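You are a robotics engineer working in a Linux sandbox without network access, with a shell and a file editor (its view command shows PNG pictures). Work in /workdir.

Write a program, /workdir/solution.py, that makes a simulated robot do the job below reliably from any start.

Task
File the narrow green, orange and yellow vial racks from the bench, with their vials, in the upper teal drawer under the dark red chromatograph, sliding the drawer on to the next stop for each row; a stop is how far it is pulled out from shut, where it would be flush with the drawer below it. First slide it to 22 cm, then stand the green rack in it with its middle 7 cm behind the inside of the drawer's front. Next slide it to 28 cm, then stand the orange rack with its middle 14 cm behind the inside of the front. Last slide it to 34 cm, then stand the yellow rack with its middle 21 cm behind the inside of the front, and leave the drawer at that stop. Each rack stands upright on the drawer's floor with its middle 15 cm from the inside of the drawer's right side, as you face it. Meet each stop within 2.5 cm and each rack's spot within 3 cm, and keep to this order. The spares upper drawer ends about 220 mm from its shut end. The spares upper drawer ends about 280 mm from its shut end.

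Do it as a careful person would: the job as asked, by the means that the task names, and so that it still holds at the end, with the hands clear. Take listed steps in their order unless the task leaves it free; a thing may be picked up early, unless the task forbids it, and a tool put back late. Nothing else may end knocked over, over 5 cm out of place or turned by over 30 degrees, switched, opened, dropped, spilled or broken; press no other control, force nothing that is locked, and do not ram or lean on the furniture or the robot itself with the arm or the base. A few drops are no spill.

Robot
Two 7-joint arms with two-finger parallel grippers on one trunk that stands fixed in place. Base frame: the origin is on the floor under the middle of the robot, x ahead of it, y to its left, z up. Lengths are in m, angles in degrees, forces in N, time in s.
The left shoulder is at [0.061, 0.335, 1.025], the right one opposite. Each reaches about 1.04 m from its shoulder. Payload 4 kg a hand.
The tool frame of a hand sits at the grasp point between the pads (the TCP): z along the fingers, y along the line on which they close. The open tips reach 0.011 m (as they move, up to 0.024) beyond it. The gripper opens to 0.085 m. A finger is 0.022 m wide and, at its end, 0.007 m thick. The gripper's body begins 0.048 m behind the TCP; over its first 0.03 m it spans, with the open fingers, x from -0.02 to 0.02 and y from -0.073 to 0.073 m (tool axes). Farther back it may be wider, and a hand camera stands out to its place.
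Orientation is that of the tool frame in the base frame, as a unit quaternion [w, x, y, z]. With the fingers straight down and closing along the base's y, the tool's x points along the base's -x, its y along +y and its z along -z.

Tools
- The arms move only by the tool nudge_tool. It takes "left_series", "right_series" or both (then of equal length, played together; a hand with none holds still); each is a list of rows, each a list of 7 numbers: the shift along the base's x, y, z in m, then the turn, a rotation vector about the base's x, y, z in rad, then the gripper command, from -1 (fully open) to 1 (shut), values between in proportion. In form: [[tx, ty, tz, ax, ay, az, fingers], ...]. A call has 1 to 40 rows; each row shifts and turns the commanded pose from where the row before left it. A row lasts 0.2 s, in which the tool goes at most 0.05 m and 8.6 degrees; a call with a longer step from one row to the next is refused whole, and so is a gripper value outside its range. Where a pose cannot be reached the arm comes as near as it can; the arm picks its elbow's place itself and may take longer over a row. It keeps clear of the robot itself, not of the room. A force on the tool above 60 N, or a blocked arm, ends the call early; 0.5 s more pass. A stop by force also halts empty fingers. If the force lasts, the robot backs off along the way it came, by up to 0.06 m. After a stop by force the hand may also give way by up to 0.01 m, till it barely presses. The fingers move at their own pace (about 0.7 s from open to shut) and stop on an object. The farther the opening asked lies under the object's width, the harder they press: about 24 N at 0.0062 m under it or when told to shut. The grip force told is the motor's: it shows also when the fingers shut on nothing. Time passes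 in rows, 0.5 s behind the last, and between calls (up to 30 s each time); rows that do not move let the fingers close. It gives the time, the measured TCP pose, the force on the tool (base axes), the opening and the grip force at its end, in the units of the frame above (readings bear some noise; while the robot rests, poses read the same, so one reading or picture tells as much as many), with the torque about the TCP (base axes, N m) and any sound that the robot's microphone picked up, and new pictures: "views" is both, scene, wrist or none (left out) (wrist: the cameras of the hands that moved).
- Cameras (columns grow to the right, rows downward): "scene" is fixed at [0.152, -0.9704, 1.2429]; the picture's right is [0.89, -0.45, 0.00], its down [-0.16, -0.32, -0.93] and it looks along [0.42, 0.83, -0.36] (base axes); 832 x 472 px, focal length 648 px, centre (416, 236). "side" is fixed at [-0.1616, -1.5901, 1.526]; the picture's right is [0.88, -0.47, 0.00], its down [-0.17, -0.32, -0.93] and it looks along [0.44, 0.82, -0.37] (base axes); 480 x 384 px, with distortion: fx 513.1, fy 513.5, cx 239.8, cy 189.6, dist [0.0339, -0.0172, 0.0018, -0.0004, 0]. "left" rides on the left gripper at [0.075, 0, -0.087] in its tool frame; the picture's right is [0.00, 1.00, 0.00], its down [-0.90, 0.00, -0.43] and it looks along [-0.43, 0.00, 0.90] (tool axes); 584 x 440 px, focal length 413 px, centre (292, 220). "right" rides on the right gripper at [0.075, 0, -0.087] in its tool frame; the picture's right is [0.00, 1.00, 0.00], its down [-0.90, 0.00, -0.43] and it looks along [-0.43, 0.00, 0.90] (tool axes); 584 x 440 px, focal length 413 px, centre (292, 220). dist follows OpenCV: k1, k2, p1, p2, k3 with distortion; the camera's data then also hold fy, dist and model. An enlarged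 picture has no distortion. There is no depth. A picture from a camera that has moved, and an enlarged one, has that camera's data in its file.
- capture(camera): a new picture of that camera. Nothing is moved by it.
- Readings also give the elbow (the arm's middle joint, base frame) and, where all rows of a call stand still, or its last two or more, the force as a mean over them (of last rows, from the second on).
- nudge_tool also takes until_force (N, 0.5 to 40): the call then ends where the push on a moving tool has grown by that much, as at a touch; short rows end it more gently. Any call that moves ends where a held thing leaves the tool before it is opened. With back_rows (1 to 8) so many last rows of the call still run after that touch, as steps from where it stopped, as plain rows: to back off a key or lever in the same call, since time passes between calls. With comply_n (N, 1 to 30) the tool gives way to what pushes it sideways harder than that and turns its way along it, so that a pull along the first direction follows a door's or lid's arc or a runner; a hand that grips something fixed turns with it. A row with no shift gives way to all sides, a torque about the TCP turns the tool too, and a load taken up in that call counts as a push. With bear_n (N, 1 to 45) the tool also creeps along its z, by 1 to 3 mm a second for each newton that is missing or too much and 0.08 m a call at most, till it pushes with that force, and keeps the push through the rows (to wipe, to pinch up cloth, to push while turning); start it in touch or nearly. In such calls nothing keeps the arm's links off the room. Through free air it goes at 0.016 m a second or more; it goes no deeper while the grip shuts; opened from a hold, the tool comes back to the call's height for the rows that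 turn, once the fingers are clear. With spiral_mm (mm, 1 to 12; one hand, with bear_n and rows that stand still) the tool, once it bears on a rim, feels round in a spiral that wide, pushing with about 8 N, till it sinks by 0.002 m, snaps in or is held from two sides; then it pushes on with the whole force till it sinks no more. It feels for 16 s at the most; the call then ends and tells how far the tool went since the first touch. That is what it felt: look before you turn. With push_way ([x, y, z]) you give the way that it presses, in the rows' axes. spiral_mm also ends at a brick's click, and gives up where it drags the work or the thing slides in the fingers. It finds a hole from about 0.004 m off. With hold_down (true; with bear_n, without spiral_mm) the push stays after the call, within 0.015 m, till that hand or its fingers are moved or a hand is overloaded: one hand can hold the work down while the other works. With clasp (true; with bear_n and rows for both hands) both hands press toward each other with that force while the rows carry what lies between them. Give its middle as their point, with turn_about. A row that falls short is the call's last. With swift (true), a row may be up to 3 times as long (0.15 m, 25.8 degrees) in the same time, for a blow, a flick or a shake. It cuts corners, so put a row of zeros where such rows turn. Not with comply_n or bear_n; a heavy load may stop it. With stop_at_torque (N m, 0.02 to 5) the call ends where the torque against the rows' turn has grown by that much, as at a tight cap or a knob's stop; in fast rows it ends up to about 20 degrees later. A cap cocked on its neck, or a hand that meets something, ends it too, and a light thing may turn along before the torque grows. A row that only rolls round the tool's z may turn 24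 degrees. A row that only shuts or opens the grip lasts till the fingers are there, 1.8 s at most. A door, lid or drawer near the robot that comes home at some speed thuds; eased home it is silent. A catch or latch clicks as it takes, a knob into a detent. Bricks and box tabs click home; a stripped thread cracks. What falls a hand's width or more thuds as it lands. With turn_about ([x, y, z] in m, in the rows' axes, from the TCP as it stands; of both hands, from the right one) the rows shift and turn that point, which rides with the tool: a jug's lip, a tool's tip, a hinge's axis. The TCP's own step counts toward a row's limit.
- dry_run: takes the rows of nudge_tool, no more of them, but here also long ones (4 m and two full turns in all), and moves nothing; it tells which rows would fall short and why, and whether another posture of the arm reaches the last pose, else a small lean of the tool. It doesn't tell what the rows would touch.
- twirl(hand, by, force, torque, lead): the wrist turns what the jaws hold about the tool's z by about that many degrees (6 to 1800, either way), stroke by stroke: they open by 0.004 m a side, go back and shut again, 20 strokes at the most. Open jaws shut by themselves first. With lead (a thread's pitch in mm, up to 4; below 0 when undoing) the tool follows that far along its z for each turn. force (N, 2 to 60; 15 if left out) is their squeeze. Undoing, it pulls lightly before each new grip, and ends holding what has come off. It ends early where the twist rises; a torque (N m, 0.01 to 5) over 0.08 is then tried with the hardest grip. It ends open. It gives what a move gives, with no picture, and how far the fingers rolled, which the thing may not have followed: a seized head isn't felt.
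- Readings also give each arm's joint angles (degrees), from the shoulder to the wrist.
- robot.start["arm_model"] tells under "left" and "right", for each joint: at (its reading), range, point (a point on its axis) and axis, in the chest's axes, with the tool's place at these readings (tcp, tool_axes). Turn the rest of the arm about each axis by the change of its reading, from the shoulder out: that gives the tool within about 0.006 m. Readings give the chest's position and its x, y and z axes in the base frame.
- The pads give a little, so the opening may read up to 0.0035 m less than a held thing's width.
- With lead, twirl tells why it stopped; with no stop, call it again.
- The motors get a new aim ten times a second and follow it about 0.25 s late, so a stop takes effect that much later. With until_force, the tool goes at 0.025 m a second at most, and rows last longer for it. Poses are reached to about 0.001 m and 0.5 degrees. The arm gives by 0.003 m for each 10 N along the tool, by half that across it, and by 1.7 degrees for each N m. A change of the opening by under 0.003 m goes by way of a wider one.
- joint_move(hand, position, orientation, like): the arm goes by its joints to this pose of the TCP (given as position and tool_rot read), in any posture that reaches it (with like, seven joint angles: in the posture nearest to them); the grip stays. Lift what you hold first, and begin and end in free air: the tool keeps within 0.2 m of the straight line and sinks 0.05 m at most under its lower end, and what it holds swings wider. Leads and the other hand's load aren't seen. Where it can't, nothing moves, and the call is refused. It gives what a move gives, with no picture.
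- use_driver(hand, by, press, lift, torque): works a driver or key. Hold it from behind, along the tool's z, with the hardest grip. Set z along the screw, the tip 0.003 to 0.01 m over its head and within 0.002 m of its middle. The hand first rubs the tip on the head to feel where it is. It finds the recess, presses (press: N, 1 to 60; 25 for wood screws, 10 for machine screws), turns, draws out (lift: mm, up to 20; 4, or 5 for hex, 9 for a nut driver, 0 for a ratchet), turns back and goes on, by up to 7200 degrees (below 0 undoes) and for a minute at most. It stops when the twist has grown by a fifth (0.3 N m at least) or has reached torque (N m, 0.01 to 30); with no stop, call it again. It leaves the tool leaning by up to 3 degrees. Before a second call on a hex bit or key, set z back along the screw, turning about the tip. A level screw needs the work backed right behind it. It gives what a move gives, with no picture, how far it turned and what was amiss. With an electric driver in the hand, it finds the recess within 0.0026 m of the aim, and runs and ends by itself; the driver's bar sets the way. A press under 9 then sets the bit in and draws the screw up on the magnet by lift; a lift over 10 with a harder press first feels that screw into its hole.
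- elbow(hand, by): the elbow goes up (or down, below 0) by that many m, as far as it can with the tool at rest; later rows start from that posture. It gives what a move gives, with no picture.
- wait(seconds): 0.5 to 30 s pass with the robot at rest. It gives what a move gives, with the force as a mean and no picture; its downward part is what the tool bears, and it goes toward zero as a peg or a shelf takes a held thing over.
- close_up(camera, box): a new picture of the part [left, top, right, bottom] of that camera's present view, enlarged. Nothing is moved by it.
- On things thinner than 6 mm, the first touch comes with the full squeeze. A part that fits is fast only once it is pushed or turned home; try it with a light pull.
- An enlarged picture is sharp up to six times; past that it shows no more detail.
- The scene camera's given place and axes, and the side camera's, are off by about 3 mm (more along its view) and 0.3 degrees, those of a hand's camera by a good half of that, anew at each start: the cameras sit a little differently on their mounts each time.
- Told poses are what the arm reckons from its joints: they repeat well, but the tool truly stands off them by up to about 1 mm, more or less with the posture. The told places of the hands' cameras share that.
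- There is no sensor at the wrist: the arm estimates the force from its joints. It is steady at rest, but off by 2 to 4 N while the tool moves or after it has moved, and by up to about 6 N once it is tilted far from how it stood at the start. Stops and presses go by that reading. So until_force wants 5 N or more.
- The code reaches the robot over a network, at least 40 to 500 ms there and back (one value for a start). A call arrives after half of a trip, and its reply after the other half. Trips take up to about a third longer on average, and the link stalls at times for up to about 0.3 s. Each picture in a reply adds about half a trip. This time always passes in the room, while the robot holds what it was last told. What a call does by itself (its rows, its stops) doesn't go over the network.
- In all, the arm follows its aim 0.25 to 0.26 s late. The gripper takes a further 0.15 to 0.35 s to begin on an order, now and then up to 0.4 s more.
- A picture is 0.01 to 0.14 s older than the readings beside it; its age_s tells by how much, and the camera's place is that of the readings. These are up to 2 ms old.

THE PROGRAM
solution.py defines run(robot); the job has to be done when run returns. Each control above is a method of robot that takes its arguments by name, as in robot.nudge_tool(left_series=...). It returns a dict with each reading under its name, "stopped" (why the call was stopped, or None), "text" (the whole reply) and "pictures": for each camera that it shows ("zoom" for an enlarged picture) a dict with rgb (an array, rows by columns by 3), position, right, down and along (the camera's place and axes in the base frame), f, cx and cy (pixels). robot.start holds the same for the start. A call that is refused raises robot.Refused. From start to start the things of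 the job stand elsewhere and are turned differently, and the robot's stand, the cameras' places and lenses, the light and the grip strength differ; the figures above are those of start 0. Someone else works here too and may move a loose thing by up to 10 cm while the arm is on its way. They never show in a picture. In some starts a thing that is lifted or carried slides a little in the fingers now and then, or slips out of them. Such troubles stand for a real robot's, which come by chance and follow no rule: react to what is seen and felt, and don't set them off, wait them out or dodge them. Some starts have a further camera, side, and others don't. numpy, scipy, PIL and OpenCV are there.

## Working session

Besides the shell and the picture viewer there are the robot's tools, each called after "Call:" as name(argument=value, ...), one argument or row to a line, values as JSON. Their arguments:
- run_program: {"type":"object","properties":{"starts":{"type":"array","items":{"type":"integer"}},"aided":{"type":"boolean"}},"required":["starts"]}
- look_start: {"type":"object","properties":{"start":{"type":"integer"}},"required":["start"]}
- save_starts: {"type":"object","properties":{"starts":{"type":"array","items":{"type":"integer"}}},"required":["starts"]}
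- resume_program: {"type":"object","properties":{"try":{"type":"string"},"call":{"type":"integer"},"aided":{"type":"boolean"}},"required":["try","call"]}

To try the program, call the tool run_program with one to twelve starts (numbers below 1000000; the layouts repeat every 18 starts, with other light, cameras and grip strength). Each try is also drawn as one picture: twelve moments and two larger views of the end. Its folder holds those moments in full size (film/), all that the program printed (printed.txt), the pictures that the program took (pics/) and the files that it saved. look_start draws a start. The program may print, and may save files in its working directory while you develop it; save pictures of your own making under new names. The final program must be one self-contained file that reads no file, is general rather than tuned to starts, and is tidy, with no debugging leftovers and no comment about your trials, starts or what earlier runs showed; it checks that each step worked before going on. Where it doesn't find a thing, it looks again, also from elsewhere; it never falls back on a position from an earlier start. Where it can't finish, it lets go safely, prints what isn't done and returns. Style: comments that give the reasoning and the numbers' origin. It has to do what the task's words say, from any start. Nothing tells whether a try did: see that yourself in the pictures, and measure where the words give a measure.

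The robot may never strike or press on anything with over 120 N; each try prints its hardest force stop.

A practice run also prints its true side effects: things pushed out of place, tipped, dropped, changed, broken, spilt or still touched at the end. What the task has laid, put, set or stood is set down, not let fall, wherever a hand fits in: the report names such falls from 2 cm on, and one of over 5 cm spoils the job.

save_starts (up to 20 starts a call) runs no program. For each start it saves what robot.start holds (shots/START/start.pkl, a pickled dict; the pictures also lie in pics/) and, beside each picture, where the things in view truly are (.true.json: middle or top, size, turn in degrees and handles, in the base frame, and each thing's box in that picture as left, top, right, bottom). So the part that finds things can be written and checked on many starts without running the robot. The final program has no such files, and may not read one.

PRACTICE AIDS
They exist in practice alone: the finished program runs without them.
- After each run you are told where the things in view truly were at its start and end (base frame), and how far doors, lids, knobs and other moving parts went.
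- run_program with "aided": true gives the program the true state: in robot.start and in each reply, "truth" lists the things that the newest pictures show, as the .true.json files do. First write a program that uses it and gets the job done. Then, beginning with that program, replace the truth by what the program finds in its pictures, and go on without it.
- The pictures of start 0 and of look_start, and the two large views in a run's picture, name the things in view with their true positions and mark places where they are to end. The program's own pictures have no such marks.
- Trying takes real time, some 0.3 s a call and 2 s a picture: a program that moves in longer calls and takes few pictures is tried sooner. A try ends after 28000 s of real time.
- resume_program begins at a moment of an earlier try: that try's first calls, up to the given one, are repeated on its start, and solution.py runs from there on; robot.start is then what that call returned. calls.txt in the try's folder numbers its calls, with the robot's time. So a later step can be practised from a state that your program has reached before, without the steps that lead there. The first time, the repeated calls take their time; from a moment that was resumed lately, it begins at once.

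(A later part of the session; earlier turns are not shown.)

```bash
cd /workdir && cat src/d_job.py; cat src/z_dev.py; cat build.sh; ls runs
```

```text
# ------------------------------------------------------------------------------ moving

# The longest shift and turn of a row (0.2 s).
BRISK, STEADY, SLOW, CREEP = (0.04, 8), (0.02, 5), (0.008, 2), (0.001, 1)


class Arm:
    """One arm: its readings, its camera, and moves in straight lines."""

    def __init__(self, robot, readings, side):
        self.robot, self.readings, self.side = robot, readings, side
        self.aim = self.pose
        self.opening = OPEN  # as last asked for

    @property
    def pose(self):
        w, x, y, z = self.readings[f"{self.side}_tool_rot"]
        pose = shift(*self.readings[f"{self.side}_position"])
        pose[:3, :3] = Rotation.from_quat([x, y, z, w]).as_matrix()
        return pose

    @property
    def gap(self):
        return self.readings[f"{self.side}_finger_gap"]

    def grips(self, width):
        """Whether the shut fingers hold something this wide; the pads give by up to 3.5 mm."""
        return self.opening == SHUT and -0.005 < self.gap - width < 0.006

    def row(self, a, b):
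        return [*map(float, np.concatenate(step_between(a, b))), float(1 - 2 * self.opening / OPEN)]

    def play(self, poses, **options):
        """Go through the poses, a row each. Tells why that ended early, or None."""
        for first in range(0, len(poses), 40):
            part = [self.aim, *poses[first:first + 40]]
            rows = [self.row(a, b) for a, b in zip(part, part[1:])]
            reply = self.robot.nudge_tool(**{f"{self.side}_series": rows}, **options)
            self.readings.update(reply)
            distance, angle = apart(self.pose, part[-1])
            if reply["stopped"] or distance > 0.008 or angle > 4:
                self.aim = self.pose
                return reply["stopped"] or "it fell short"
            self.aim = part[-1]
        return None

    def try_line(self, goal, pace, **options):
        """Go straight to goal, starting and ending softly. Tells why it ended early, or None."""
        count = int(np.ceil(max(np.divide(apart(self.aim, goal), pace)))) + 1
        steps = np.minimum(np.arange(1, count + 1), np.arange(count, 0, -1)).clip(max=2)
        return self.play(between(self.aim, goal, np.cumsum(steps) / steps.sum()), **options)

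    def line(self, goal, pace, **options):
        trouble = self.try_line(goal, pace, **options)
        if trouble:
            raise Setback(f"the {self.side} hand did not get through: {trouble}")

    def fingers(self, opening):
        if opening != self.opening:
            self.opening = opening
            self.play([self.aim] * 2)

    def reaches(self, poses):
        """Whether the robot's own control finds that it can go through these poses."""
        rows = [self.row(a, b) for a, b in zip([self.aim, *poses], poses)]
        return "fall short" not in self.robot.dry_run(**{f"{self.side}_series": rows})["text"]

    def picture(self):
        reply = self.robot.capture(camera=self.side)
        return Picture(reply["pictures"][self.side], finger_boxes(self.pose, self.gap))

    def draw_back(self, height):
        """Go toward the own shoulder and up, which leads away from whatever the robot faces."""
        out = (self.aim[:3, 3] - SHOULDER[self.side]) * [1, 1, 0]
        place = SHOULDER[self.side] * [1, 1, 0] + min(norm(out), 0.36) * unit(out) + height * UP
        self.try_line(shift(*(place - self.aim[:3, 3])) @ self.aim, BRISK)

    def unwind(self, most=180):
        """Roll the last joint toward the middle of its range, by so many degrees at most."""
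        model = self.robot.start["arm_model"][self.side]
        sense = np.sign(np.dot(model["axis"][6], model["tool_axes"][2]))
        angle = np.clip(-sense * self.readings[f"{self.side}_joint angles"][6], -most, most)
        if abs(angle) > 5:
            self.try_line(self.aim @ turn("z", angle), BRISK)

    def square_up(self):
        """Bring the shoulder in line with the hand; over many moves it creeps round to its end."""
        sense = self.robot.start["arm_model"][self.side]["axis"][0][2]
        bearing = sense * heading(self.aim[:3, 3] - SHOULDER[self.side])
        if abs(self.readings[f"{self.side}_joint angles"][0] - bearing) > 40:
            with suppress(self.robot.Refused):
                self.readings.update(self.robot.joint_move(
                    hand=self.side, position=self.readings[f"{self.side}_position"],
                    orientation=self.readings[f"{self.side}_tool_rot"],
                    like=[float(bearing), 10, 0, 85, 0, 85, 0]))
                self.aim = self.pose


# ----------------------------------------------------------------------------- the job

class Job:
    def __init__(self, robot):
        self.robot = robot
        readings = dict(robot.start)
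        self.arms = {side: Arm(robot, readings, side) for side in SIDES}
        self.arm = self.arms["right"]  # the one at work; the other rests
        self.room = None
        self.taken_at = None  # the tool's pose where it took what it holds
        self.margin = 0.006  # from fingers to walls: thrice the usual error of the bench's fit

    # -- getting about

    def reach(self, side, goal, gap, then=()):
        """Bring an empty hand to goal, if it can get there and on through the poses of then."""
        arm = self.arms[side]
        way = self.room.route(side, arm.aim, goal, gap)
        if way is None:
            return False
        if arm is not self.arm:
            self.rest()
            self.arm = arm
        if not arm.reaches([*way, *then]):
            return False
        arm.opening = gap
        for pose in way:
            arm.line(pose, BRISK)
        return True

    def rest(self):
        if not any(self.reach(side, pose, OPEN) for side, pose in self.room.rests(self.arm.side)):
            raise Setback(f"no free way for the {self.arm.side} hand to its rest")
        self.arm.square_up()

    def look(self, points, eye):
        """A hand camera's picture of these points from near eye (bench frame), or None."""
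        for side, pose in islice(self.room.viewpoints(points, eye, self.arm.side), 12):
            if self.reach(side, pose, OPEN):
                return self.arm.picture()
        return None

    # -- the drawer

    def find_bench(self):
        """Find the furniture roughly from afar, then exactly from near."""
        pictures = []
        for height, roll in ((1.2, 0), (1.3, 0), (1.3, 35)):
            for arm in self.arms.values():
                arm.draw_back(height)
                arm.unwind(roll)
            pictures += [arm.picture() for arm in self.arms.values()]
            scene = Picture(self.robot.capture(camera="scene")["pictures"]["scene"])
            values = search_bench([scene, *pictures])
            if values is not None:
                break
        else:
            raise Setback("no teal drawer under a dark red chromatograph was seen")
        leeway = (0.02, 0.03, 2, 0.02)
        values = fit_outlines(pictures, drawer_parts, values, leeway).values
        self.room = Room(values)
        for side in ("left", "right"):
            self.arm = self.arms[side]
            self.arm.unwind()
            self.rest()

        # The lower front from before it, then each end of the upper one from above.
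        front, stop = [], values[3]
        for y in (-0.2, 0.2):
            front.append(([(0, y, LOWER_FRONT_FOOT), (0, y, LOWER_FRONT_FOOT + 0.02),
                           (-stop, y, FRONT_TOP)], (-0.3 - stop, y, 1.02)))
            end = np.sign(y) * FRONT_HALF
            front.append(([(-stop, end, FRONT_TOP), (-stop, y, FRONT_TOP)], (-stop, end, 1.12)))
        for count, view in enumerate(front, 1):
            pictures += filter(None, [self.look(*view)])
            if count >= 2:
                fit = fit_outlines(pictures, drawer_parts, values, leeway, (24, 16, 10, 6, 3, 3))
                if fit.share > 0.4 and (fit.spread < (0.001, 0.0005, 0.1, 0.001)).all():
                    self.room = Room(fit.values)
                    print(f"The drawer stands {100 * self.room.stop:.1f} cm out.")
                    return
        raise Setback("the drawer's place could not be measured")

    def measure_stop(self, picture):
        """Read from a picture of the front how far the drawer stands out; False if it can't."""
        fit = fit_outlines([picture], lambda values: [front_part(self.room.bench, values[0])],
                           [self.room.stop], [0.03], (40, 16, 8, 4))
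        good = fit.share > 0.3 and fit.spread[0] < 0.001
        if good:
            self.room.move_drawer(fit.values[0])
        return good

    def check_stop(self):
        for y, before in product((-0.2, 0.15), (0.03, 0.12)):
            x = -self.room.stop
            picture = self.look([(x, y - 0.05, FRONT_TOP), (x, y + 0.05, FRONT_TOP)],
                                (x - before, y, 1.15))
            if picture and self.measure_stop(picture):
                return
        raise Setback("the drawer's front was not seen")

    def slide_drawer(self, stop):
        """One go at bringing the drawer to stop. True if it is then seen to be there."""
        gap = FRONT_THICK + min(self.room.stop / 4, 0.04)  # less while the bench's edge is near
        for side, pinch in islice(self.room.drawer_holds(stop, gap), 12):
            there = self.room.shifted(pinch, self.room.stop - stop)
            if self.reach(side, shift(z=0.06) @ pinch, gap, [pinch, there, shift(z=0.06) @ there]):
                break
        else:
            raise Setback("no hand gets at the drawer's front")
        arm = self.arm
        arm.line(pinch, SLOW, until_force=12)
        arm.fingers(SHUT)
        if not arm.grips(FRONT_THICK):
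            raise Setback("the fingers missed the drawer's front")
        try:
            # It runs with some 3 N; far more means that something is caught.
            arm.line(there, SLOW, until_force=25)
        finally:
            pulled = self.room.on_bench(pinch)[0] - self.room.on_bench(arm.pose)[0]
            self.room.move_drawer(self.room.stop + pulled)
        arm.fingers(gap)
        arm.line(shift(z=0.06) @ there, STEADY)
        self.check_stop()
        return abs(self.room.stop - stop) < STOP_TOLERANCE / 3

    # -- the racks

    def note_racks(self, picture, colours):
        """Enter those of these racks that the picture shows standing; returns their colours."""
        room, seen = self.room, []
        blockers = room.surfaces + room.walls
        for colour in colours:
            for guess in rack_guesses(picture, colour, room.bench, room.stop):
                pose = fit_rack(picture, colour, guess, blockers)
                if pose is not None:
                    room.racks[colour] = pose
                    seen.append(colour)
                    break
        return seen

    def find_rack(self, colour):
        """Look for a rack on the bench and in the drawer, first where it was last."""
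        def patch(xs, ys, height, eye_x, eye_z):
            return list(product(xs, ys, [height + 0.005])), (eye_x, np.mean(ys), eye_z)

        inside = (INSIDE_FRONT + 0.04 - self.room.stop, -0.06)
        bench = [patch((0.01, 0.25), (-0.5, -0.1), BENCH_TOP, 0.0, 1.25),
                 patch((0.01, 0.3), (-0.7, -0.35), BENCH_TOP, -0.05, 1.28),
                 patch((0.0, 0.3), (-0.3, -0.09), BENCH_TOP, -0.1, 1.28)]
        drawer = [patch(inside, (-0.28, -0.1), TRAY_FLOOR, -0.12, 1.1),
                  patch((-0.1, 0.0), (-0.33, 0.05), TRAY_FLOOR, -0.18, 1.15)]
        last = self.room.racks.get(colour)
        for view in drawer + bench if last is not None and in_drawer(last) else bench + drawer:
            picture = self.look(*view)
            if picture and colour in self.note_racks(picture, RACK_SIZE):
                return
        raise Setback(f"the {colour} rack was not seen standing anywhere")

    def miss(self, colour, depth):
        """How far a rack stands from its spot."""
        return apart(self.room.racks[colour], self.room.spot(depth))[0]

    def hover_over(self, colour, depth):
        """Choose how to move a rack and bring the open hand before it."""
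        rack, spot = self.room.racks[colour], self.room.free_spot(colour, depth)
        plans = (self.room.carrying_moves, self.room.sliding_moves)
        demands = ((1, FIRM), (0.5, FIRM), (0.5, FAIR), (0.1, FAIR))
        for (share, worst), moves in product(demands, plans):
            for move in islice(moves(colour, spot, share * self.margin, worst), 12):
                grasp, place = rack @ move.grip.pose, move.target @ move.grip.held
                onward = [] if move.slide else self.carrying_way(colour, move, grasp, move.grip.held)
                if onward is not None and self.reach(move.side, move.back @ grasp, move.grip.gap,
                                                     [grasp, *onward, place]):
                    return move
        raise Setback(f"no hand gets at the {colour} rack")

    def carrying_way(self, colour, move, grasp, held):
        """The way for a lifted rack to above its spot, or None."""
        lifted = shift(z=LIFT) @ grasp
        height = max((lifted @ inv(held))[2, 3] - TRAY_FLOOR, VIAL_TOP + LIFT)
        over = shift(z=height) @ move.target @ held
        # Where it can, it goes along the bench till the drawer, not the floor, lies before it.
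        beside = self.room.shifted(lifted, y=max(0.08 - INSIDE_HALF - self.room.on_bench(grasp)[1], 0))
        for ends in ((lifted, beside, over), (lifted, over)):
            legs = [self.room.route(move.side, a, b, RACK_WIDTH, colour, held)
                    for a, b in zip(ends, ends[1:])]
            if all(legs):
                return [lifted, *sum(legs, [])]
        return None

    def take(self, colour, depth):
        """Shut the fingers on a rack, after a last look from right before it."""
        for _ in range(4):
            move = self.hover_over(colour, depth)
            expected, picture = self.room.racks[colour], self.arm.picture()
            rack = fit_rack(picture, colour, expected, radii=(30, 16, 8, 4))
            if rack is None:
                raise Setback(f"the {colour} rack is no longer where it was seen")
            self.room.racks[colour] = rack
            grasp = rack @ move.grip.pose
            if (np.less(apart(expected, rack), (0.012, 8)).all() and self.room.way_out(
                    move.side, grasp, move.grip.gap, colour, rack, 0.001, 1.05) is not None):
                break
        else:
            raise Setback(f"no grip fits the {colour} rack")
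        self.arm.line(move.back @ grasp, STEADY)
        if self.arm.try_line(grasp, SLOW, until_force=7):
            if apart(self.arm.pose, grasp)[0] > 0.006:
                self.arm.line(move.back @ grasp, STEADY)
                self.margin += 0.003
                raise Setback(f"the hand met something on its way in to the {colour} rack")
            # Nearly there will do; but the tips need 3 mm of room, as they advance in shutting.
            self.arm.line(self.arm.aim @ shift(z=-0.003), SLOW)
        self.taken_at = self.arm.aim
        self.arm.fingers(SHUT)
        if not self.arm.grips(RACK_WIDTH):
            self.arm.fingers(move.grip.gap)
            self.arm.line(move.back @ grasp, STEADY)
            self.margin /= 2
            raise Setback(f"the fingers did not close on the {colour} rack's sides")
        return move

    def slide_rack(self, colour, move):
        place = move.target @ move.grip.held
        self.arm.line(shift(z=0.001) @ place, SLOW, until_force=12)
        self.room.racks[colour] = move.target
        self.arm.fingers(move.grip.loose)
        self.arm.line(self.room.way_out(move.side, place, move.grip.loose, colour, move.target)
                      @ place, STEADY)

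    def check_hold(self, colour):
        if not self.arm.grips(RACK_WIDTH):
            raise Setback(f"the {colour} rack slipped out of the fingers")

    def measure_hold(self, colour, held):
        """The tool's pose in the frame of the held rack, which may have slid or tipped."""
        self.check_hold(colour)
        rack = self.arm.pose @ inv(held)

        def slip(values):
            return shift(*values[:3]) @ turn("y", values[3]) @ turn("z", values[4])

        def model(values):
            return [Part(colour, rack_body(rack @ slip(values), colour))]

        # The long sides are found from afar. The end is half hidden by vials, so it is
        # tried in several places, lest a hole's rim be taken for it.
        pictures, leeway = [self.arm.picture()], (0.02, 0.002, 0.003, 3, 5)
        sides = fit_outlines(pictures, model, np.zeros(5), leeway, (70, 40, 20, 10)).values
        fit = max((fit_outlines(pictures, model, [along, *sides[1:]], leeway, (14, 8, 4))
                   for along in sorted(0.006 * np.arange(-5, 6), key=abs)), key=lambda fit: fit.share)
        return inv(slip(fit.values)) @ held if fit.share > 0.5 else held

    def carry_rack(self, colour, move):
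        """Carry the held rack to its spot, set it down by feel, and let go."""
        arm, held = self.arm, move.grip.held
        way = self.carrying_way(colour, move, arm.aim, held)
        if way is None:
            raise Setback(f"no free way to carry the {colour} rack")
        for pose in way:
            arm.line(pose, STEADY)
            self.check_hold(colour)
        self.room.racks[colour] = move.target
        for height in (VIAL_TOP + LIFT, 0.012):
            held = self.measure_hold(colour, held)
            above = (arm.pose @ inv(held))[2, 3] - TRAY_FLOOR
            arm.line(shift(z=above) @ move.target @ held, STEADY)
            arm.line(shift(z=height) @ move.target @ held, STEADY)
        self.check_hold(colour)
        if not arm.try_line(shift(z=-0.015) @ move.target @ held, CREEP, until_force=6):
            raise Setback(f"no floor was felt under the {colour} rack")
        arm.fingers(move.grip.loose)
        self.rise()

    def file_rack(self, colour, depth):
        """Look for a rack; True if it stands at its spot, else one go at bringing it there."""
        self.find_rack(colour)
        if self.miss(colour, depth) < SPOT_TOLERANCE - 0.008:
            return True
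        move = self.take(colour, depth)
        if move.slide:
            self.slide_rack(colour, move)
        else:
            self.carry_rack(colour, move)
        return False

    # -- when something goes wrong

    def rise(self):
        """Lift the hand straight up till its tips are above the vials on the bench."""
        lowest = carry(self.arm.aim, hand_balls(round(1000 * self.arm.gap))[0])[:, 2].min()
        if lowest < BENCH_TOP + HOVER:
            self.arm.try_line(shift(z=BENCH_TOP + HOVER - lowest) @ self.arm.aim, STEADY)

    def let_go(self):
        """Put a held rack back where it was taken, open the fingers and lift the hand."""
        arm = self.arm
        if arm.grips(RACK_WIDTH):
            self.rise()
            arm.try_line(shift(z=arm.aim[2, 3] - self.taken_at[2, 3]) @ self.taken_at, STEADY)
            arm.try_line(shift(z=-0.003) @ self.taken_at, SLOW, until_force=6)
        if arm.opening == SHUT and arm.gap > 0.003:
            arm.fingers(min(arm.gap + 0.012, OPEN))
        self.rise()

    def persist(self, step, *arguments):
        """Repeat a step till it finds its work done."""
        for _ in range(10):
            try:
                if step(*arguments):
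                    return
            except (Setback, self.robot.Refused) as setback:
                print(f"Setback: {setback}.")
                self.let_go()
        raise Setback("ten goes were not enough")


def run(robot):
    job = Job(robot)
    steps = [("find the drawer", job.find_bench, ())]
    for colour, stop, depth in ROWS:
        steps += [(f"slide the drawer to {100 * stop:.0f} cm", job.persist, (job.slide_drawer, stop)),
                  (f"file the {colour} rack", job.persist, (job.file_rack, colour, depth))]
    steps.append(("take the hands clear", job.rest, ()))
    for index, (name, step, arguments) in enumerate(steps):
        try:
            step(*arguments)
        except (Setback, robot.Refused) as setback:
            print(f"Stopped: {setback}. Not done: {'; '.join(left for left, _, _ in steps[index:])}.")
            return
        print(f"Done: {name}.")


# ---- development logging only
import pickle, time, traceback
np.set_printoptions(precision=4, suppress=True, linewidth=200)
_run = run
_LOG = []
def _log(*a): _LOG.append(' '.join(map(str, a)))
_print = print
def print(*a):
    _log(*a)
    if not str(a[0]).startswith('Done'): _print(*a)
_fit = fit_outlines
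def fit_outlines(pictures, model, *a, **k):
    f = _fit(pictures, model, *a, **k)
    if len(f.values) != 5: _log('   fit', model(f.values)[0].colour, f.values, f.spread, round(f.share, 2), model(f.values)[0].box.pose[:3, 3])
    return f
_mh = Job.measure_hold
def _measure_hold(self, colour, held):
    h = _mh(self, colour, held); r = self.arm.pose @ inv(h)
    _log('   hold', r[:3, 3], round(heading(r[:3, 0]), 1), round(np.degrees(np.arccos(min(r[2, 2], 1))), 1), 'change', np.array(apart(inv(h), inv(held))))
    return h
Job.measure_hold = _measure_hold
class _Spy:
    def __init__(self, robot):
        self._r = robot; self.start = robot.start; self.Refused = robot.Refused; self.n = 0; self.pics = []; self.last = dict(robot.start)
    def __getattr__(self, name):
        def call(**k):
            self.n += 1
            r = getattr(self._r, name)(**k)
            if name == 'nudge_tool':
                self.last = r
                h = 'left' if 'left_series' in k else 'right'
                _log(self.n, r['t'], h[0], len(k[h+'_series']), r[h+'_position'], [round(x) for x in r[h+'_joint angles']], r[h+'_finger_gap'], r[h+'_force'], (r['stopped'] or '')[:150], *[l for l in r['text'].split('\n') if 'sound' in l or 'heard' in l])
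            elif name == 'joint_move':
                self.last = r; h = k['hand']
                _log(self.n, r['t'], 'JOINT', h[0], r[h+'_position'], [round(x) for x in r[h+'_joint angles']], r['stopped'])
            elif name == 'dry_run':
                if 'short' in r['text']: _log(self.n, 'DRY', r['text'][:250])
            elif name == 'capture':
                c = k['camera']
                self.pics.append(dict(n=self.n, camera=c, truth=r.get('truth'), readings={a: b for a, b in self.last.items() if a.startswith(c + '_')}))
                _log(self.n, 'PIC', c, [(t['centre'], t.get('yaw'), t.get('tilt')) if 'now' not in t else t['now'] for t in r.get('truth') or [] if t['name'] in ('vial rack', 'spares upper drawer') and 'centre' in t])
            return r
        return call
def run(robot):
    spy = _Spy(robot); t = time.process_time()
    try:
        _run(spy)
    except Exception:
        print(traceback.format_exc())
    _print('cpu', round(time.process_time() - t))
    open('log.txt', 'w').write('\n'.join(_LOG) + '\n')
    pickle.dump(spy.pics, open('meta.pkl', 'wb'))
cd /workdir; cat src/[a-e]*.py > sol_dev.py
if [ "$1" = final ]; then cp sol_dev.py solution.py; else cat sol_dev.py src/z_dev.py > solution.py; fi
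002_start16
003_start16
004_start0
005_start1
005_start2
005_start3
005_start4
005_start5
005_start6
006_start3
007_start3
008_start20
008_start26
008_start27
008_start29
008_start32
008_start33
008_start34
008_start35
```

```bash
cd /workdir && export OPENBLAS_NUM_THREADS=1 && sh build.sh && cat t_bench.py && timeout 550 python3 t_bench.py runs/005_* runs/008_* 2>&1 | tail -40
```

```text
import sys,re
from rp import *
from sol_dev import *
from tab import things
np.set_printoptions(precision=2,suppress=True,linewidth=200)
E=[]
for run in sys.argv[1:]:
    s=int(run.split('start')[1]); dr=[t for t in things(s%18) if t['name']=='spares upper drawer' and 'handles' in t][0]
    u=-unit(np.array(dr['axis'])); h=np.array(dr['handles'][0])+.108*u; true=np.array([*h[:2],heading(u),.08])
    log=open(run+'/log.txt').read().split('The drawer stands')[0]; ns=[int(x) for x in re.findall(r'(\d+) PIC [lr]',log)]
    C=caps(run); P=[pic(C[n]) for n in ns]
    f=fit_outlines(P,drawer_parts,true+[.004,.003,.3,.005],(0.02, 0.03, 2, 0.02),(24, 16, 10, 6, 3, 3))
    e=(f.values-true)*[1000,1000,1,1000]; E.append(e); print(run,len(P),e,f.spread*[1000,1000,1,1000],round(f.share,2))
print(np.mean(E,0),np.std(E,0))
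runs/005_start1 4 [ 1.64  1.38 -0.19  2.49] [0.38 0.13 0.04 0.38] 0.71
runs/005_start2 4 [ 3.49 -0.65 -0.23  2.97] [0.3  0.22 0.04 0.34] 0.59
runs/005_start3 4 [ 1.65  0.05 -0.25  1.19] [0.34 0.12 0.03 0.35] 0.7
runs/005_start4 4 [ 2.41 -0.04 -0.13  2.15] [0.4  0.14 0.03 0.4 ] 0.77
runs/005_start5 4 [-0.17  0.95 -0.08  0.18] [0.37 0.13 0.03 0.39] 0.74
runs/005_start6 4 [-3.14  3.17 -0.39 -4.84] [0.33 0.12 0.04 0.37] 0.55
runs/008_start20 4 [ 2.93  3.41 -0.29  0.97] [0.29 0.16 0.04 0.34] 0.54
runs/008_start26 4 [0.14 1.75 0.19 1.48] [0.25 0.12 0.04 0.29] 0.66
runs/008_start27 4 [ 1.1   0.88 -0.03  2.69] [0.31 0.23 0.04 0.35] 0.55
runs/008_start29 4 [ 3.43  0.47 -0.02  4.56] [0.29 0.22 0.04 0.32] 0.59
runs/008_start32 4 [ 1.21  3.15 -0.49  0.29] [0.51 0.13 0.03 0.51] 0.58
runs/008_start33 4 [-0.24  0.22  0.36  0.79] [0.24 0.13 0.05 0.31] 0.57
runs/008_start34 4 [ 0.47 -0.48  0.2  -0.87] [0.29 0.27 0.04 0.33] 0.73
runs/008_start35 4 [ 0.31  0.36 -0.37 -0.57] [0.22 0.23 0.04 0.32] 0.7
[ 1.09  1.04 -0.12  0.96] [1.69 1.31 0.24 2.15]
```

View /workdir/start0/pics/000_scene.png

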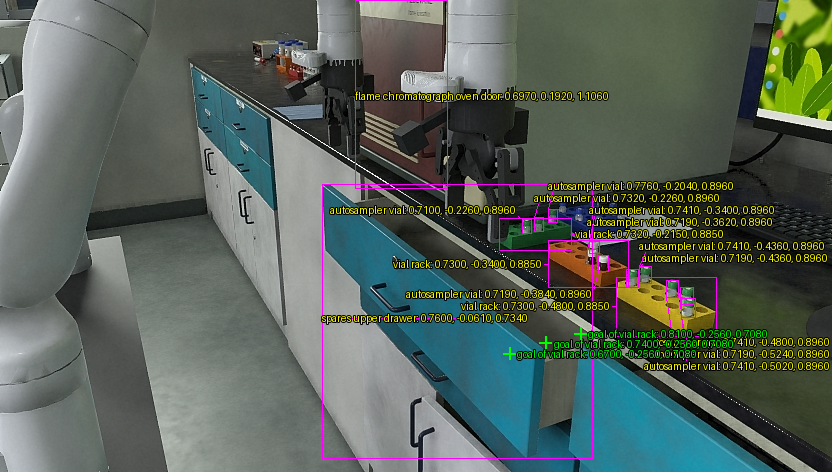

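Call:
run_program(
  starts=[22,25,27,28,29,30,31,34],
  aided=true,
)

```text
start 22: the program ran to its end; ended at 253 s after 143 calls; force stops 0; side effects: none; picture: runs/009_start22/film.png
truly, at the start (base frame, m): spares upper drawer middle [0.81, 0.089, 0.734], slid to 0.08 (shut 0.0, open 0.36); vial rack middle [0.774, -0.059, 0.885], turned 0.0 degrees; spares upper drawer top [0.88, 0.089, 0.708], turned -90.0 degrees; vial rack middle [0.78, -0.19, 0.885], turned -90.0 degrees; vial rack middle [0.78, -0.33, 0.885], turned -90.0 degrees; autosampler vial middle [0.769, -0.286, 0.896], turned -180.0 degrees; autosampler vial middle [0.769, -0.234, 0.896], turned -180.0 degrees; autosampler vial middle [0.769, -0.212, 0.896], turned -180.0 degrees; autosampler vial middle [0.769, -0.374, 0.896], turned -180.0 degrees; autosampler vial middle [0.791, -0.286, 0.896], turned -180.0 degrees; autosampler vial middle [0.791, -0.33, 0.896], turned -180.0 degrees; autosampler vial middle [0.791, -0.352, 0.896], turned -180.0 degrees; autosampler vial middle [0.791, -0.19, 0.896], turned -180.0 degrees; flame chromatograph power switch middle [0.725, 0.069, 0.944], turned to 20.0 degrees (shut 0.0, open 20.0); autosampler vial middle [0.752, -0.07, 0.896], turned -90.0 degrees; flame chromatograph oven door middle [0.747, 0.343, 1.106], turned to 0.0 degrees (shut 0.0, open 105.0)
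truly, at the end (base frame, m): spares upper drawer middle [0.555, 0.089, 0.734], slid to 0.335 (shut 0.0, open 0.36); vial rack middle [0.473, -0.105, 0.718], turned 90.0 degrees; spares upper drawer top [0.625, 0.089, 0.708], turned -90.0 degrees; vial rack middle [0.544, -0.108, 0.718], turned 89.0 degrees; vial rack middle [0.614, -0.105, 0.718], turned -87.0 degrees
truly, parts that move: spares upper drawer slides from 0 (shut) to 360 (open) mm: 80 at the start, 79.4 to 335 on the way, 335 at the end; flame chromatograph power switch turns from 0 (shut) to 20 (open) degrees: 20 at the start, 20 to 20 on the way, 20 at the end; flame chromatograph oven door turns from 0 (shut) to 105 (open) degrees: 0 at the start, 0 to 0 on the way, 0 at the end; documents upper drawer key turns from 0 (shut) to 90 (open) degrees: -0 at the start, -0 to -0 on the way, -0 at the end; spares lower drawer slides from 0 (shut) to 360 (open) mm: 0 at the start, 0 to 0 on the way, 0 at the end
The drawer stands 8.1 cm out.
cpu 7

start 25: the program ran to its end; ended at 258 s after 143 calls; force stops 0; side effects: none; picture: runs/009_start25/film.png
truly, at the start (base frame, m): spares upper drawer middle [0.81, 0.089, 0.734], slid to 0.08 (shut 0.0, open 0.36); vial rack middle [0.748, -0.044, 0.885], turned 0.0 degrees; vial rack middle [0.78, -0.19, 0.885], turned -90.0 degrees; vial rack middle [0.78, -0.33, 0.885], turned -90.0 degrees; autosampler vial middle [0.769, -0.286, 0.896], turned 180.0 degrees; autosampler vial middle [0.769, -0.234, 0.896], turned 180.0 degrees; autosampler vial middle [0.769, -0.212, 0.896], turned 180.0 degrees; autosampler vial middle [0.769, -0.374, 0.896], turned 180.0 degrees; autosampler vial middle [0.791, -0.286, 0.896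], turned 180.0 degrees; autosampler vial middle [0.791, -0.33, 0.896], turned 180.0 degrees; autosampler vial middle [0.791, -0.352, 0.896], turned 180.0 degrees; autosampler vial middle [0.791, -0.19, 0.896], turned 180.0 degrees; autosampler vial middle [0.726, -0.055, 0.896], turned -90.0 degrees; autosampler vial middle [0.748, -0.055, 0.896], turned -90.0 degrees; flame chromatograph cool key middle [0.727, 0.047, 1.187], slid to -0.0 (shut 0.0, open 0.002); flame chromatograph stop key middle [0.727, 0.047, 1.217], slid to -0.0 (shut 0.0, open 0.002)
truly, at the end (base frame, m): spares upper drawer middle [0.55, 0.089, 0.734], slid to 0.3404 (shut 0.0, open 0.36); vial rack middle [0.469, -0.106, 0.718], turned -90.0 degrees; spares upper drawer top [0.62, 0.089, 0.708], turned -90.0 degrees; vial rack middle [0.541, -0.104, 0.718], turned 90.0 degrees; vial rack middle [0.615, -0.108, 0.718], turned -90.0 degrees
truly, parts that move: spares upper drawer slides from 0 (shut) to 360 (open) mm: 80 at the start, 79.5 to 340.5 on the way, 340.4 at the end; flame chromatograph cool key slides from 0 (shut) to 2 (open) mm: -0 at the start, -0 to -0 on the way, -0 at the end; flame chromatograph stop key slides from 0 (shut) to 2 (open) mm: -0 at the start, -0 to -0 on the way, -0 at the end; documents upper drawer key turns from 0 (shut) to 90 (open) degrees: -0 at the start, -0 to -0 on the way, -0 at the end; flame chromatograph power switch turns from 0 (shut) to 20 (open) degrees: 20 at the start, 20 to 20 on the way, 20 at the end; flame chromatograph flame key slides from 0 (shut) to 2 (open) mm: -0 at the start, -0 to -0 on the way, -0 at the end; flame chromatograph start key slides from 0 (shut) to 2 (open) mm: -0 at the start, -0 to -0 on the way, -0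 at the end; flame chromatograph oven door turns from 0 (shut) to 105 (open) degrees: 0 at the start, 0 to 0 on the way, 0 at the end
The drawer stands 7.9 cm out.
cpu 7

start 27: the program ran to its end; ended at 295 s after 179 calls; force stops 0; side effects: none; picture: runs/009_start27/film.png
truly, at the start (base frame, m): spares upper drawer middle [0.71, -0.111, 0.734], slid to 0.08 (shut 0.0, open 0.36); vial rack middle [0.684, -0.279, 0.885], turned 0.0 degrees; spares upper drawer top [0.78, -0.111, 0.708], turned -90.0 degrees; vial rack middle [0.68, -0.39, 0.885], turned -90.0 degrees; vial rack middle [0.68, -0.53, 0.885], turned -90.0 degrees; flame chromatograph flame key middle [0.627, -0.109, 1.187], slid to -0.0 (shut 0.0, open 0.002); flame chromatograph cool key middle [0.627, -0.153, 1.187], slid to -0.0 (shut 0.0, open 0.002); flame chromatograph start key middle [0.627, -0.109, 1.217], slid to -0.0 (shut 0.0, open 0.002); flame chromatograph stop key middle [0.627, -0.153, 1.217], slid to -0.0 (shut 0.0, open 0.002); flame chromatograph power switch middle [0.625, -0.131, 0.944], turned to 20.0 degrees (shut 0.0, open 20.0); flame chromatograph oven door middle [0.647, 0.143, 1.106], turned to 0.0 degrees (shut 0.0, open 105.0); autosampler vial middle [0.669, -0.486, 0.896], turned -180.0 degrees; autosampler vial middle [0.669, -0.434, 0.896], turned -180.0 degrees; autosampler vial middle [0.669, -0.412, 0.896], turned -180.0 degrees; autosampler vial middle [0.669, -0.574, 0.896], turned -180.0 degrees; autosampler vial middle [0.691, -0.486, 0.896], turned -180.0 degrees
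truly, at the end (base frame, m): spares upper drawer middle [0.451, -0.111, 0.734], slid to 0.3388 (shut 0.0, open 0.36); vial rack middle [0.369, -0.309, 0.718], turned 90.0 degrees; spares upper drawer top [0.521, -0.111, 0.708], turned -90.0 degrees; vial rack middle [0.446, -0.303, 0.718], turned -90.0 degrees; vial rack middle [0.519, -0.302, 0.718], turned -90.0 degrees
truly, parts that move: spares upper drawer slides from 0 (shut) to 360 (open) mm: 80 at the start, 80 to 338.9 on the way, 338.8 at the end; flame chromatograph flame key slides from 0 (shut) to 2 (open) mm: -0 at the start, -0 to -0 on the way, -0 at the end; flame chromatograph cool key slides from 0 (shut) to 2 (open) mm: -0 at the start, -0 to -0 on the way, -0 at the end; flame chromatograph start key slides from 0 (shut) to 2 (open) mm: -0 at the start, -0 to -0 on the way, -0 at the end; flame chromatograph stop key slides from 0 (shut) to 2 (open) mm: -0 at the start, -0 to -0 on the way, -0 at the end; flame chromatograph power switch turns from 0 (shut) to 20 (open) degrees: 20 at the start, 20 to 20 on the way, 20 at the end; flame chromatograph oven door turns from 0 (shut) to 105 (open) degrees: 0 at the start, 0 to 0 on the way, 0 at the end
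The drawer stands 8.3 cm out.
cpu 7

start 28: the program ran to its end; ended at 295 s after 146 calls; force stops 0; side effects: none; picture: runs/009_start28/film.png
truly, at the start (base frame, m): spares upper drawer middle [0.76, 0.139, 0.734], slid to 0.08 (shut 0.0, open 0.36); vial rack middle [0.707, -0.001, 0.885], turned 0.0 degrees; spares upper drawer top [0.83, 0.139, 0.708], turned -90.0 degrees; vial rack middle [0.73, -0.14, 0.885], turned -90.0 degrees; vial rack middle [0.73, -0.28, 0.885], turned -90.0 degrees; flame chromatograph flame key middle [0.677, 0.141, 1.187], slid to -0.0 (shut 0.0, open 0.002); flame chromatograph start key middle [0.677, 0.141, 1.217], slid to -0.0 (shut 0.0, open 0.002); flame chromatograph cool key middle [0.677, 0.097, 1.187], slid to -0.0 (shut 0.0, open 0.002); flame chromatograph stop key middle [0.677, 0.097, 1.217], slid to -0.0 (shut 0.0, open 0.002); flame chromatograph power switch middle [0.675, 0.119, 0.944], turned to 20.0 degrees (shut 0.0, open 20.0); flame chromatograph oven door middle [0.697, 0.393, 1.106], turned to 0.0 degrees (shut 0.0, open 105.0); autosampler vial middle [0.719, -0.162, 0.896], turned -180.0 degrees; autosampler vial middle [0.719, -0.184, 0.896], turned -180.0 degrees; autosampler vial middle [0.685, -0.012, 0.896], turned -90.0 degrees; autosampler vial middle [0.719, -0.236, 0.896], turned -180.0 degrees; autosampler vial middle [0.741, -0.14, 0.896], turned -180.0 degrees
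truly, at the end (base frame, m): spares upper drawer middle [0.507, 0.139, 0.734], slid to 0.3331 (shut 0.0, open 0.36); vial rack middle [0.424, -0.052, 0.718], turned -90.0 degrees; spares upper drawer top [0.577, 0.139, 0.708], turned -90.0 degrees; vial rack middle [0.494, -0.053, 0.718], turned -90.0 degrees; vial rack middle [0.562, -0.049, 0.718], turned -89.0 degrees; flame chromatograph oven door middle [0.697, 0.393, 1.106], turned to 0.0 degrees (shut 0.0, open 105.0); documents upper drawer key middle [0.644, -0.645, 0.806], turned to -0.0 degrees (shut 0.0, open 90.0)
truly, parts that move: spares upper drawer slides from 0 (shut) to 360 (open) mm: 80 at the start, 78.9 to 333.1 on the way, 333.1 at the end; flame chromatograph flame key slides from 0 (shut) to 2 (open) mm: -0 at the start, -0 to -0 on the way, -0 at the end; flame chromatograph start key slides from 0 (shut) to 2 (open) mm: -0 at the start, -0 to -0 on the way, -0 at the end; flame chromatograph cool key slides from 0 (shut) to 2 (open) mm: -0 at the start, -0 to -0 on the way, -0 at the end; flame chromatograph stop key slides from 0 (shut) to 2 (open) mm: -0 at the start, -0 to -0 on the way, -0 at the end; flame chromatograph power switch turns from 0 (shut) to 20 (open) degrees: 20 at the start, 20 to 20 on the way, 20 at the end; flame chromatograph oven door turns from 0 (shut) to 105 (open) degrees: 0 at the start, 0 to 0 on the way, 0 at the end; documents upper drawer key turns from 0 (shut) to 90 (open) degrees: -0 at the start, -0 to -0 on the way, -0 at the end
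The drawer stands 8.1 cm out.
cpu 8

start 29: the program ran to its end; ended at 220 s after 130 calls; force stops 0; side effects: none; picture: runs/009_start29/film.png
truly, at the start (base frame, m): spares upper drawer middle [0.71, 0.489, 0.734], slid to 0.08 (shut 0.0, open 0.36); vial rack middle [0.669, 0.313, 0.885], turned 0.0 degrees; vial rack middle [0.68, 0.21, 0.885], turned -90.0 degrees; vial rack middle [0.68, 0.07, 0.885], turned -90.0 degrees; flame chromatograph cool key middle [0.627, 0.447, 1.187], slid to -0.0 (shut 0.0, open 0.002); flame chromatograph stop key middle [0.627, 0.447, 1.217], slid to -0.0 (shut 0.0, open 0.002); flame chromatograph flame key middle [0.627, 0.491, 1.187], slid to -0.0 (shut 0.0, open 0.002); flame chromatograph start key middle [0.627, 0.491, 1.217], slid to -0.0 (shut 0.0, open 0.002); flame chromatograph power switch middle [0.625, 0.469, 0.944], turned to 20.0 degrees (shut 0.0, open 20.0); autosampler vial middle [0.669, 0.026, 0.896], turned 180.0 degrees; autosampler vial middle [0.669, 0.114, 0.896], turned 180.0 degrees; autosampler vial middle [0.691, 0.048, 0.896], turned 180.0 degrees; autosampler vial middle [0.691, 0.07, 0.896], turned 180.0 degrees; autosampler vial middle [0.669, 0.166, 0.896], turned 180.0 degrees; autosampler vial middle [0.691, 0.114, 0.896], turned 180.0 degrees; autosampler vial middle [0.669, 0.188, 0.896], turned 180.0 degrees
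truly, at the end (base frame, m): spares upper drawer middle [0.455, 0.489, 0.734], slid to 0.335 (shut 0.0, open 0.36); vial rack middle [0.368, 0.294, 0.718], turned -90.0 degrees; spares upper drawer top [0.525, 0.489, 0.708], turned -90.0 degrees; vial rack middle [0.441, 0.295, 0.718], turned -90.0 degrees; vial rack middle [0.512, 0.295, 0.718], turned -89.0 degrees; flame chromatograph flame key middle [0.627, 0.491, 1.187], slid to -0.0 (shut 0.0, open 0.002); flame chromatograph start key middle [0.627, 0.491, 1.217], slid to -0.0 (shut 0.0, open 0.002); flame chromatograph oven door middle [0.647, 0.742, 1.106], turned to 0.0 degrees (shut 0.0, open 105.0); flame chromatograph cool key middle [0.627, 0.447, 1.187], slid to -0.0 (shut 0.0, open 0.002); flame chromatograph stop key middle [0.627, 0.447, 1.217], slid to -0.0 (shut 0.0, open 0.002); flame chromatograph power switch middle [0.625, 0.469, 0.944], turned to 20.0 degrees (shut 0.0, open 20.0)
truly, parts that move: spares upper drawer slides from 0 (shut) to 360 (open) mm: 80 at the start, 80 to 335 on the way, 335 at the end; flame chromatograph cool key slides from 0 (shut) to 2 (open) mm: -0 at the start, -0 to -0 on the way, -0 at the end; flame chromatograph stop key slides from 0 (shut) to 2 (open) mm: -0 at the start, -0 to -0 on the way, -0 at the end; flame chromatograph flame key slides from 0 (shut) to 2 (open) mm: -0 at the start, -0 to -0 on the way, -0 at the end; flame chromatograph start key slides from 0 (shut) to 2 (open) mm: -0 at the start, -0 to -0 on the way, -0 at the end; flame chromatograph power switch turns from 0 (shut) to 20 (open) degrees: 20 at the start, 20 to 20 on the way, 20 at the end; flame chromatograph oven door turns from 0 (shut) to 105 (open) degrees: 0 at the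 start, 0 to 0 on the way, 0 at the end; documents upper drawer key turns from 0 (shut) to 90 (open) degrees: -0 at the start, -0 to -0 on the way, -0 at the end
The drawer stands 8.5 cm out.
cpu 5

start 30: the program ran to its end; ended at 246 s after 135 calls; force stops 0; side effects: none; picture: runs/009_start30/film.png
truly, at the start (base frame, m): spares upper drawer middle [0.81, 0.289, 0.734], slid to 0.08 (shut 0.0, open 0.36); vial rack middle [0.778, 0.12, 0.885], turned 0.0 degrees; vial rack middle [0.78, 0.01, 0.885], turned -90.0 degrees; vial rack middle [0.78, -0.13, 0.885], turned -90.0 degrees; flame chromatograph oven door middle [0.747, 0.543, 1.106], turned to 0.0 degrees (shut 0.0, open 105.0); flame chromatograph power switch middle [0.725, 0.269, 0.944], turned to 20.0 degrees (shut 0.0, open 20.0); autosampler vial middle [0.769, -0.034, 0.896], turned -180.0 degrees; autosampler vial middle [0.769, -0.086, 0.896], turned -180.0 degrees; autosampler vial middle [0.769, -0.012, 0.896], turned -180.0 degrees; flame chromatograph flame key middle [0.727, 0.291, 1.187], slid to -0.0 (shut 0.0, open 0.002); autosampler vial middle [0.769, -0.174, 0.896], turned -180.0 degrees; autosampler vial middle [0.791, -0.086, 0.896], turned -180.0 degrees; autosampler vial middle [0.756, 0.109, 0.896], turned -90.0 degrees; autosampler vial middle [0.791, -0.13, 0.896], turned -180.0 degrees; autosampler vial middle [0.791, -0.152, 0.896], turned -180.0 degrees; flame chromatograph start key middle [0.727, 0.291, 1.217], slid to -0.0 (shut 0.0, open 0.002)
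truly, at the end (base frame, m): spares upper drawer middle [0.55, 0.289, 0.734], slid to 0.3397 (shut 0.0, open 0.36); vial rack middle [0.464, 0.092, 0.718], turned -90.0 degrees; spares upper drawer top [0.62, 0.289, 0.708], turned -90.0 degrees; vial rack middle [0.535, 0.095, 0.718], turned 91.0 degrees; vial rack middle [0.608, 0.095, 0.718], turned -90.0 degrees; flame chromatograph oven door middle [0.747, 0.543, 1.106], turned to 0.0 degrees (shut 0.0, open 105.0)
truly, parts that move: spares upper drawer slides from 0 (shut) to 360 (open) mm: 80 at the start, 79.9 to 339.7 on the way, 339.7 at the end; flame chromatograph oven door turns from 0 (shut) to 105 (open) degrees: 0 at the start, 0 to 0 on the way, 0 at the end; flame chromatograph power switch turns from 0 (shut) to 20 (open) degrees: 20 at the start, 20 to 20 on the way, 20 at the end; flame chromatograph flame key slides from 0 (shut) to 2 (open) mm: -0 at the start, -0 to -0 on the way, -0 at the end; flame chromatograph start key slides from 0 (shut) to 2 (open) mm: -0 at the start, -0 to -0 on the way, -0 at the end; flame chromatograph cool key slides from 0 (shut) to 2 (open) mm: -0 at the start, -0 to -0 on the way, -0 at the end; flame chromatograph stop key slides from 0 (shut) to 2 (open) mm: -0 at the start, -0 to -0 on the way, -0 at the end; documents upper drawer key turns from 0 (shut) to 90 (open) degrees: -0 at the start, -0 to -0 on the way, -0 at the end
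The drawer stands 8.0 cm out.
cpu 7

start 31: the program ran to its end; ended at 254 s after 128 calls; force stops 0; side effects: none; picture: runs/009_start31/film.png
truly, at the start (base frame, m): spares upper drawer middle [0.76, -0.061, 0.734], slid to 0.08 (shut 0.0, open 0.36); vial rack middle [0.7, -0.202, 0.885], turned 0.0 degrees; vial rack middle [0.73, -0.34, 0.885], turned -90.0 degrees; vial rack middle [0.73, -0.48, 0.885], turned -90.0 degrees; autosampler vial middle [0.719, -0.524, 0.896], turned -180.0 degrees; autosampler vial middle [0.719, -0.436, 0.896], turned -180.0 degrees; autosampler vial middle [0.741, -0.48, 0.896], turned -180.0 degrees; autosampler vial middle [0.741, -0.502, 0.896], turned -180.0 degrees; autosampler vial middle [0.741, -0.436, 0.896], turned -180.0 degrees; autosampler vial middle [0.719, -0.384, 0.896], turned -180.0 degrees; flame chromatograph power switch middle [0.675, -0.081, 0.944], turned to 20.0 degrees (shut 0.0, open 20.0); flame chromatograph oven door middle [0.697, 0.193, 1.106], turned to 0.0 degrees (shut 0.0, open 105.0); autosampler vial middle [0.678, -0.213, 0.896], turned -90.0 degrees; autosampler vial middle [0.7, -0.213, 0.896], turned -90.0 degrees; flame chromatograph flame key middle [0.677, -0.059, 1.187], slid to -0.0 (shut 0.0, open 0.002); autosampler vial middle [0.744, -0.191, 0.896], turned -90.0 degrees
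truly, at the end (base frame, m): spares upper drawer middle [0.505, -0.061, 0.734], slid to 0.3351 (shut 0.0, open 0.36); vial rack middle [0.422, -0.258, 0.718], turned -90.0 degrees; spares upper drawer top [0.575, -0.061, 0.708], turned -90.0 degrees; vial rack middle [0.491, -0.254, 0.718], turned -89.0 degrees; vial rack middle [0.562, -0.257, 0.718], turned -90.0 degrees
truly, parts that move: spares upper drawer slides from 0 (shut) to 360 (open) mm: 80 at the start, 78.2 to 335.1 on the way, 335.1 at the end; flame chromatograph power switch turns from 0 (shut) to 20 (open) degrees: 20 at the start, 20 to 20 on the way, 20 at the end; flame chromatograph oven door turns from 0 (shut) to 105 (open) degrees: 0 at the start, 0 to 0 on the way, 0 at the end; flame chromatograph flame key slides from 0 (shut) to 2 (open) mm: -0 at the start, -0 to -0 on the way, -0 at the end; flame chromatograph start key slides from 0 (shut) to 2 (open) mm: -0 at the start, -0 to -0 on the way, -0 at the end; flame chromatograph cool key slides from 0 (shut) to 2 (open) mm: -0 at the start, -0 to -0 on the way, -0 at the end; flame chromatograph stop key slides from 0 (shut) to 2 (open) mm: -0 at the start, -0 to -0 on the way, -0 at the end
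The drawer stands 8.1 cm out.
cpu 5

start 34: the program ran to its end; ended at 230 s after 144 calls; force stops 0; side effects: none; picture: runs/009_start34/film.png
truly, at the start (base frame, m): spares upper drawer middle [0.76, -0.061, 0.734], slid to 0.08 (shut 0.0, open 0.36); vial rack middle [0.726, -0.176, 0.885], turned 0.0 degrees; vial rack middle [0.73, -0.34, 0.885], turned -90.0 degrees; vial rack middle [0.73, -0.48, 0.885], turned -90.0 degrees; autosampler vial middle [0.719, -0.436, 0.896], turned 180.0 degrees; autosampler vial middle [0.719, -0.384, 0.896], turned 180.0 degrees; autosampler vial middle [0.719, -0.362, 0.896], turned 180.0 degrees; autosampler vial middle [0.741, -0.436, 0.896], turned 180.0 degrees; autosampler vial middle [0.719, -0.524, 0.896], turned 180.0 degrees; autosampler vial middle [0.741, -0.48, 0.896], turned 180.0 degrees; autosampler vial middle [0.741, -0.34, 0.896], turned 180.0 degrees; autosampler vial middle [0.741, -0.502, 0.896], turned 180.0 degrees; flame chromatograph power switch middle [0.675, -0.081, 0.944], turned to 20.0 degrees (shut 0.0, open 20.0); autosampler vial middle [0.704, -0.187, 0.896], turned -90.0 degrees; autosampler vial middle [0.726, -0.187, 0.896], turned -90.0 degrees; flame chromatograph oven door middle [0.697, 0.192, 1.106], turned to 0.0 degrees (shut 0.0, open 105.0)
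truly, at the end (base frame, m): spares upper drawer middle [0.5, -0.061, 0.734], slid to 0.3395 (shut 0.0, open 0.36); vial rack middle [0.414, -0.256, 0.718], turned -89.0 degrees; spares upper drawer top [0.57, -0.061, 0.708], turned -90.0 degrees; vial rack middle [0.486, -0.255, 0.718], turned -89.0 degrees; vial rack middle [0.556, -0.258, 0.718], turned -90.0 degrees
truly, parts that move: spares upper drawer slides from 0 (shut) to 360 (open) mm: 80 at the start, 79.5 to 339.5 on the way, 339.5 at the end; flame chromatograph power switch turns from 0 (shut) to 20 (open) degrees: 20 at the start, 20 to 20 on the way, 20 at the end; flame chromatograph oven door turns from 0 (shut) to 105 (open) degrees: 0 at the start, 0 to 0 on the way, 0 at the end; flame chromatograph flame key slides from 0 (shut) to 2 (open) mm: -0 at the start, -0 to -0 on the way, -0 at the end; flame chromatograph start key slides from 0 (shut) to 2 (open) mm: -0 at the start, -0 to -0 on the way, -0 at the end; flame chromatograph cool key slides from 0 (shut) to 2 (open) mm: -0 at the start, -0 to -0 on the way, -0 at the end; flame chromatograph stop key slides from 0 (shut) to 2 (open) mm: -0 at the start, -0 to -0 on the way, -0 at the end
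The drawer stands 7.9 cm out.
cpu 7
```

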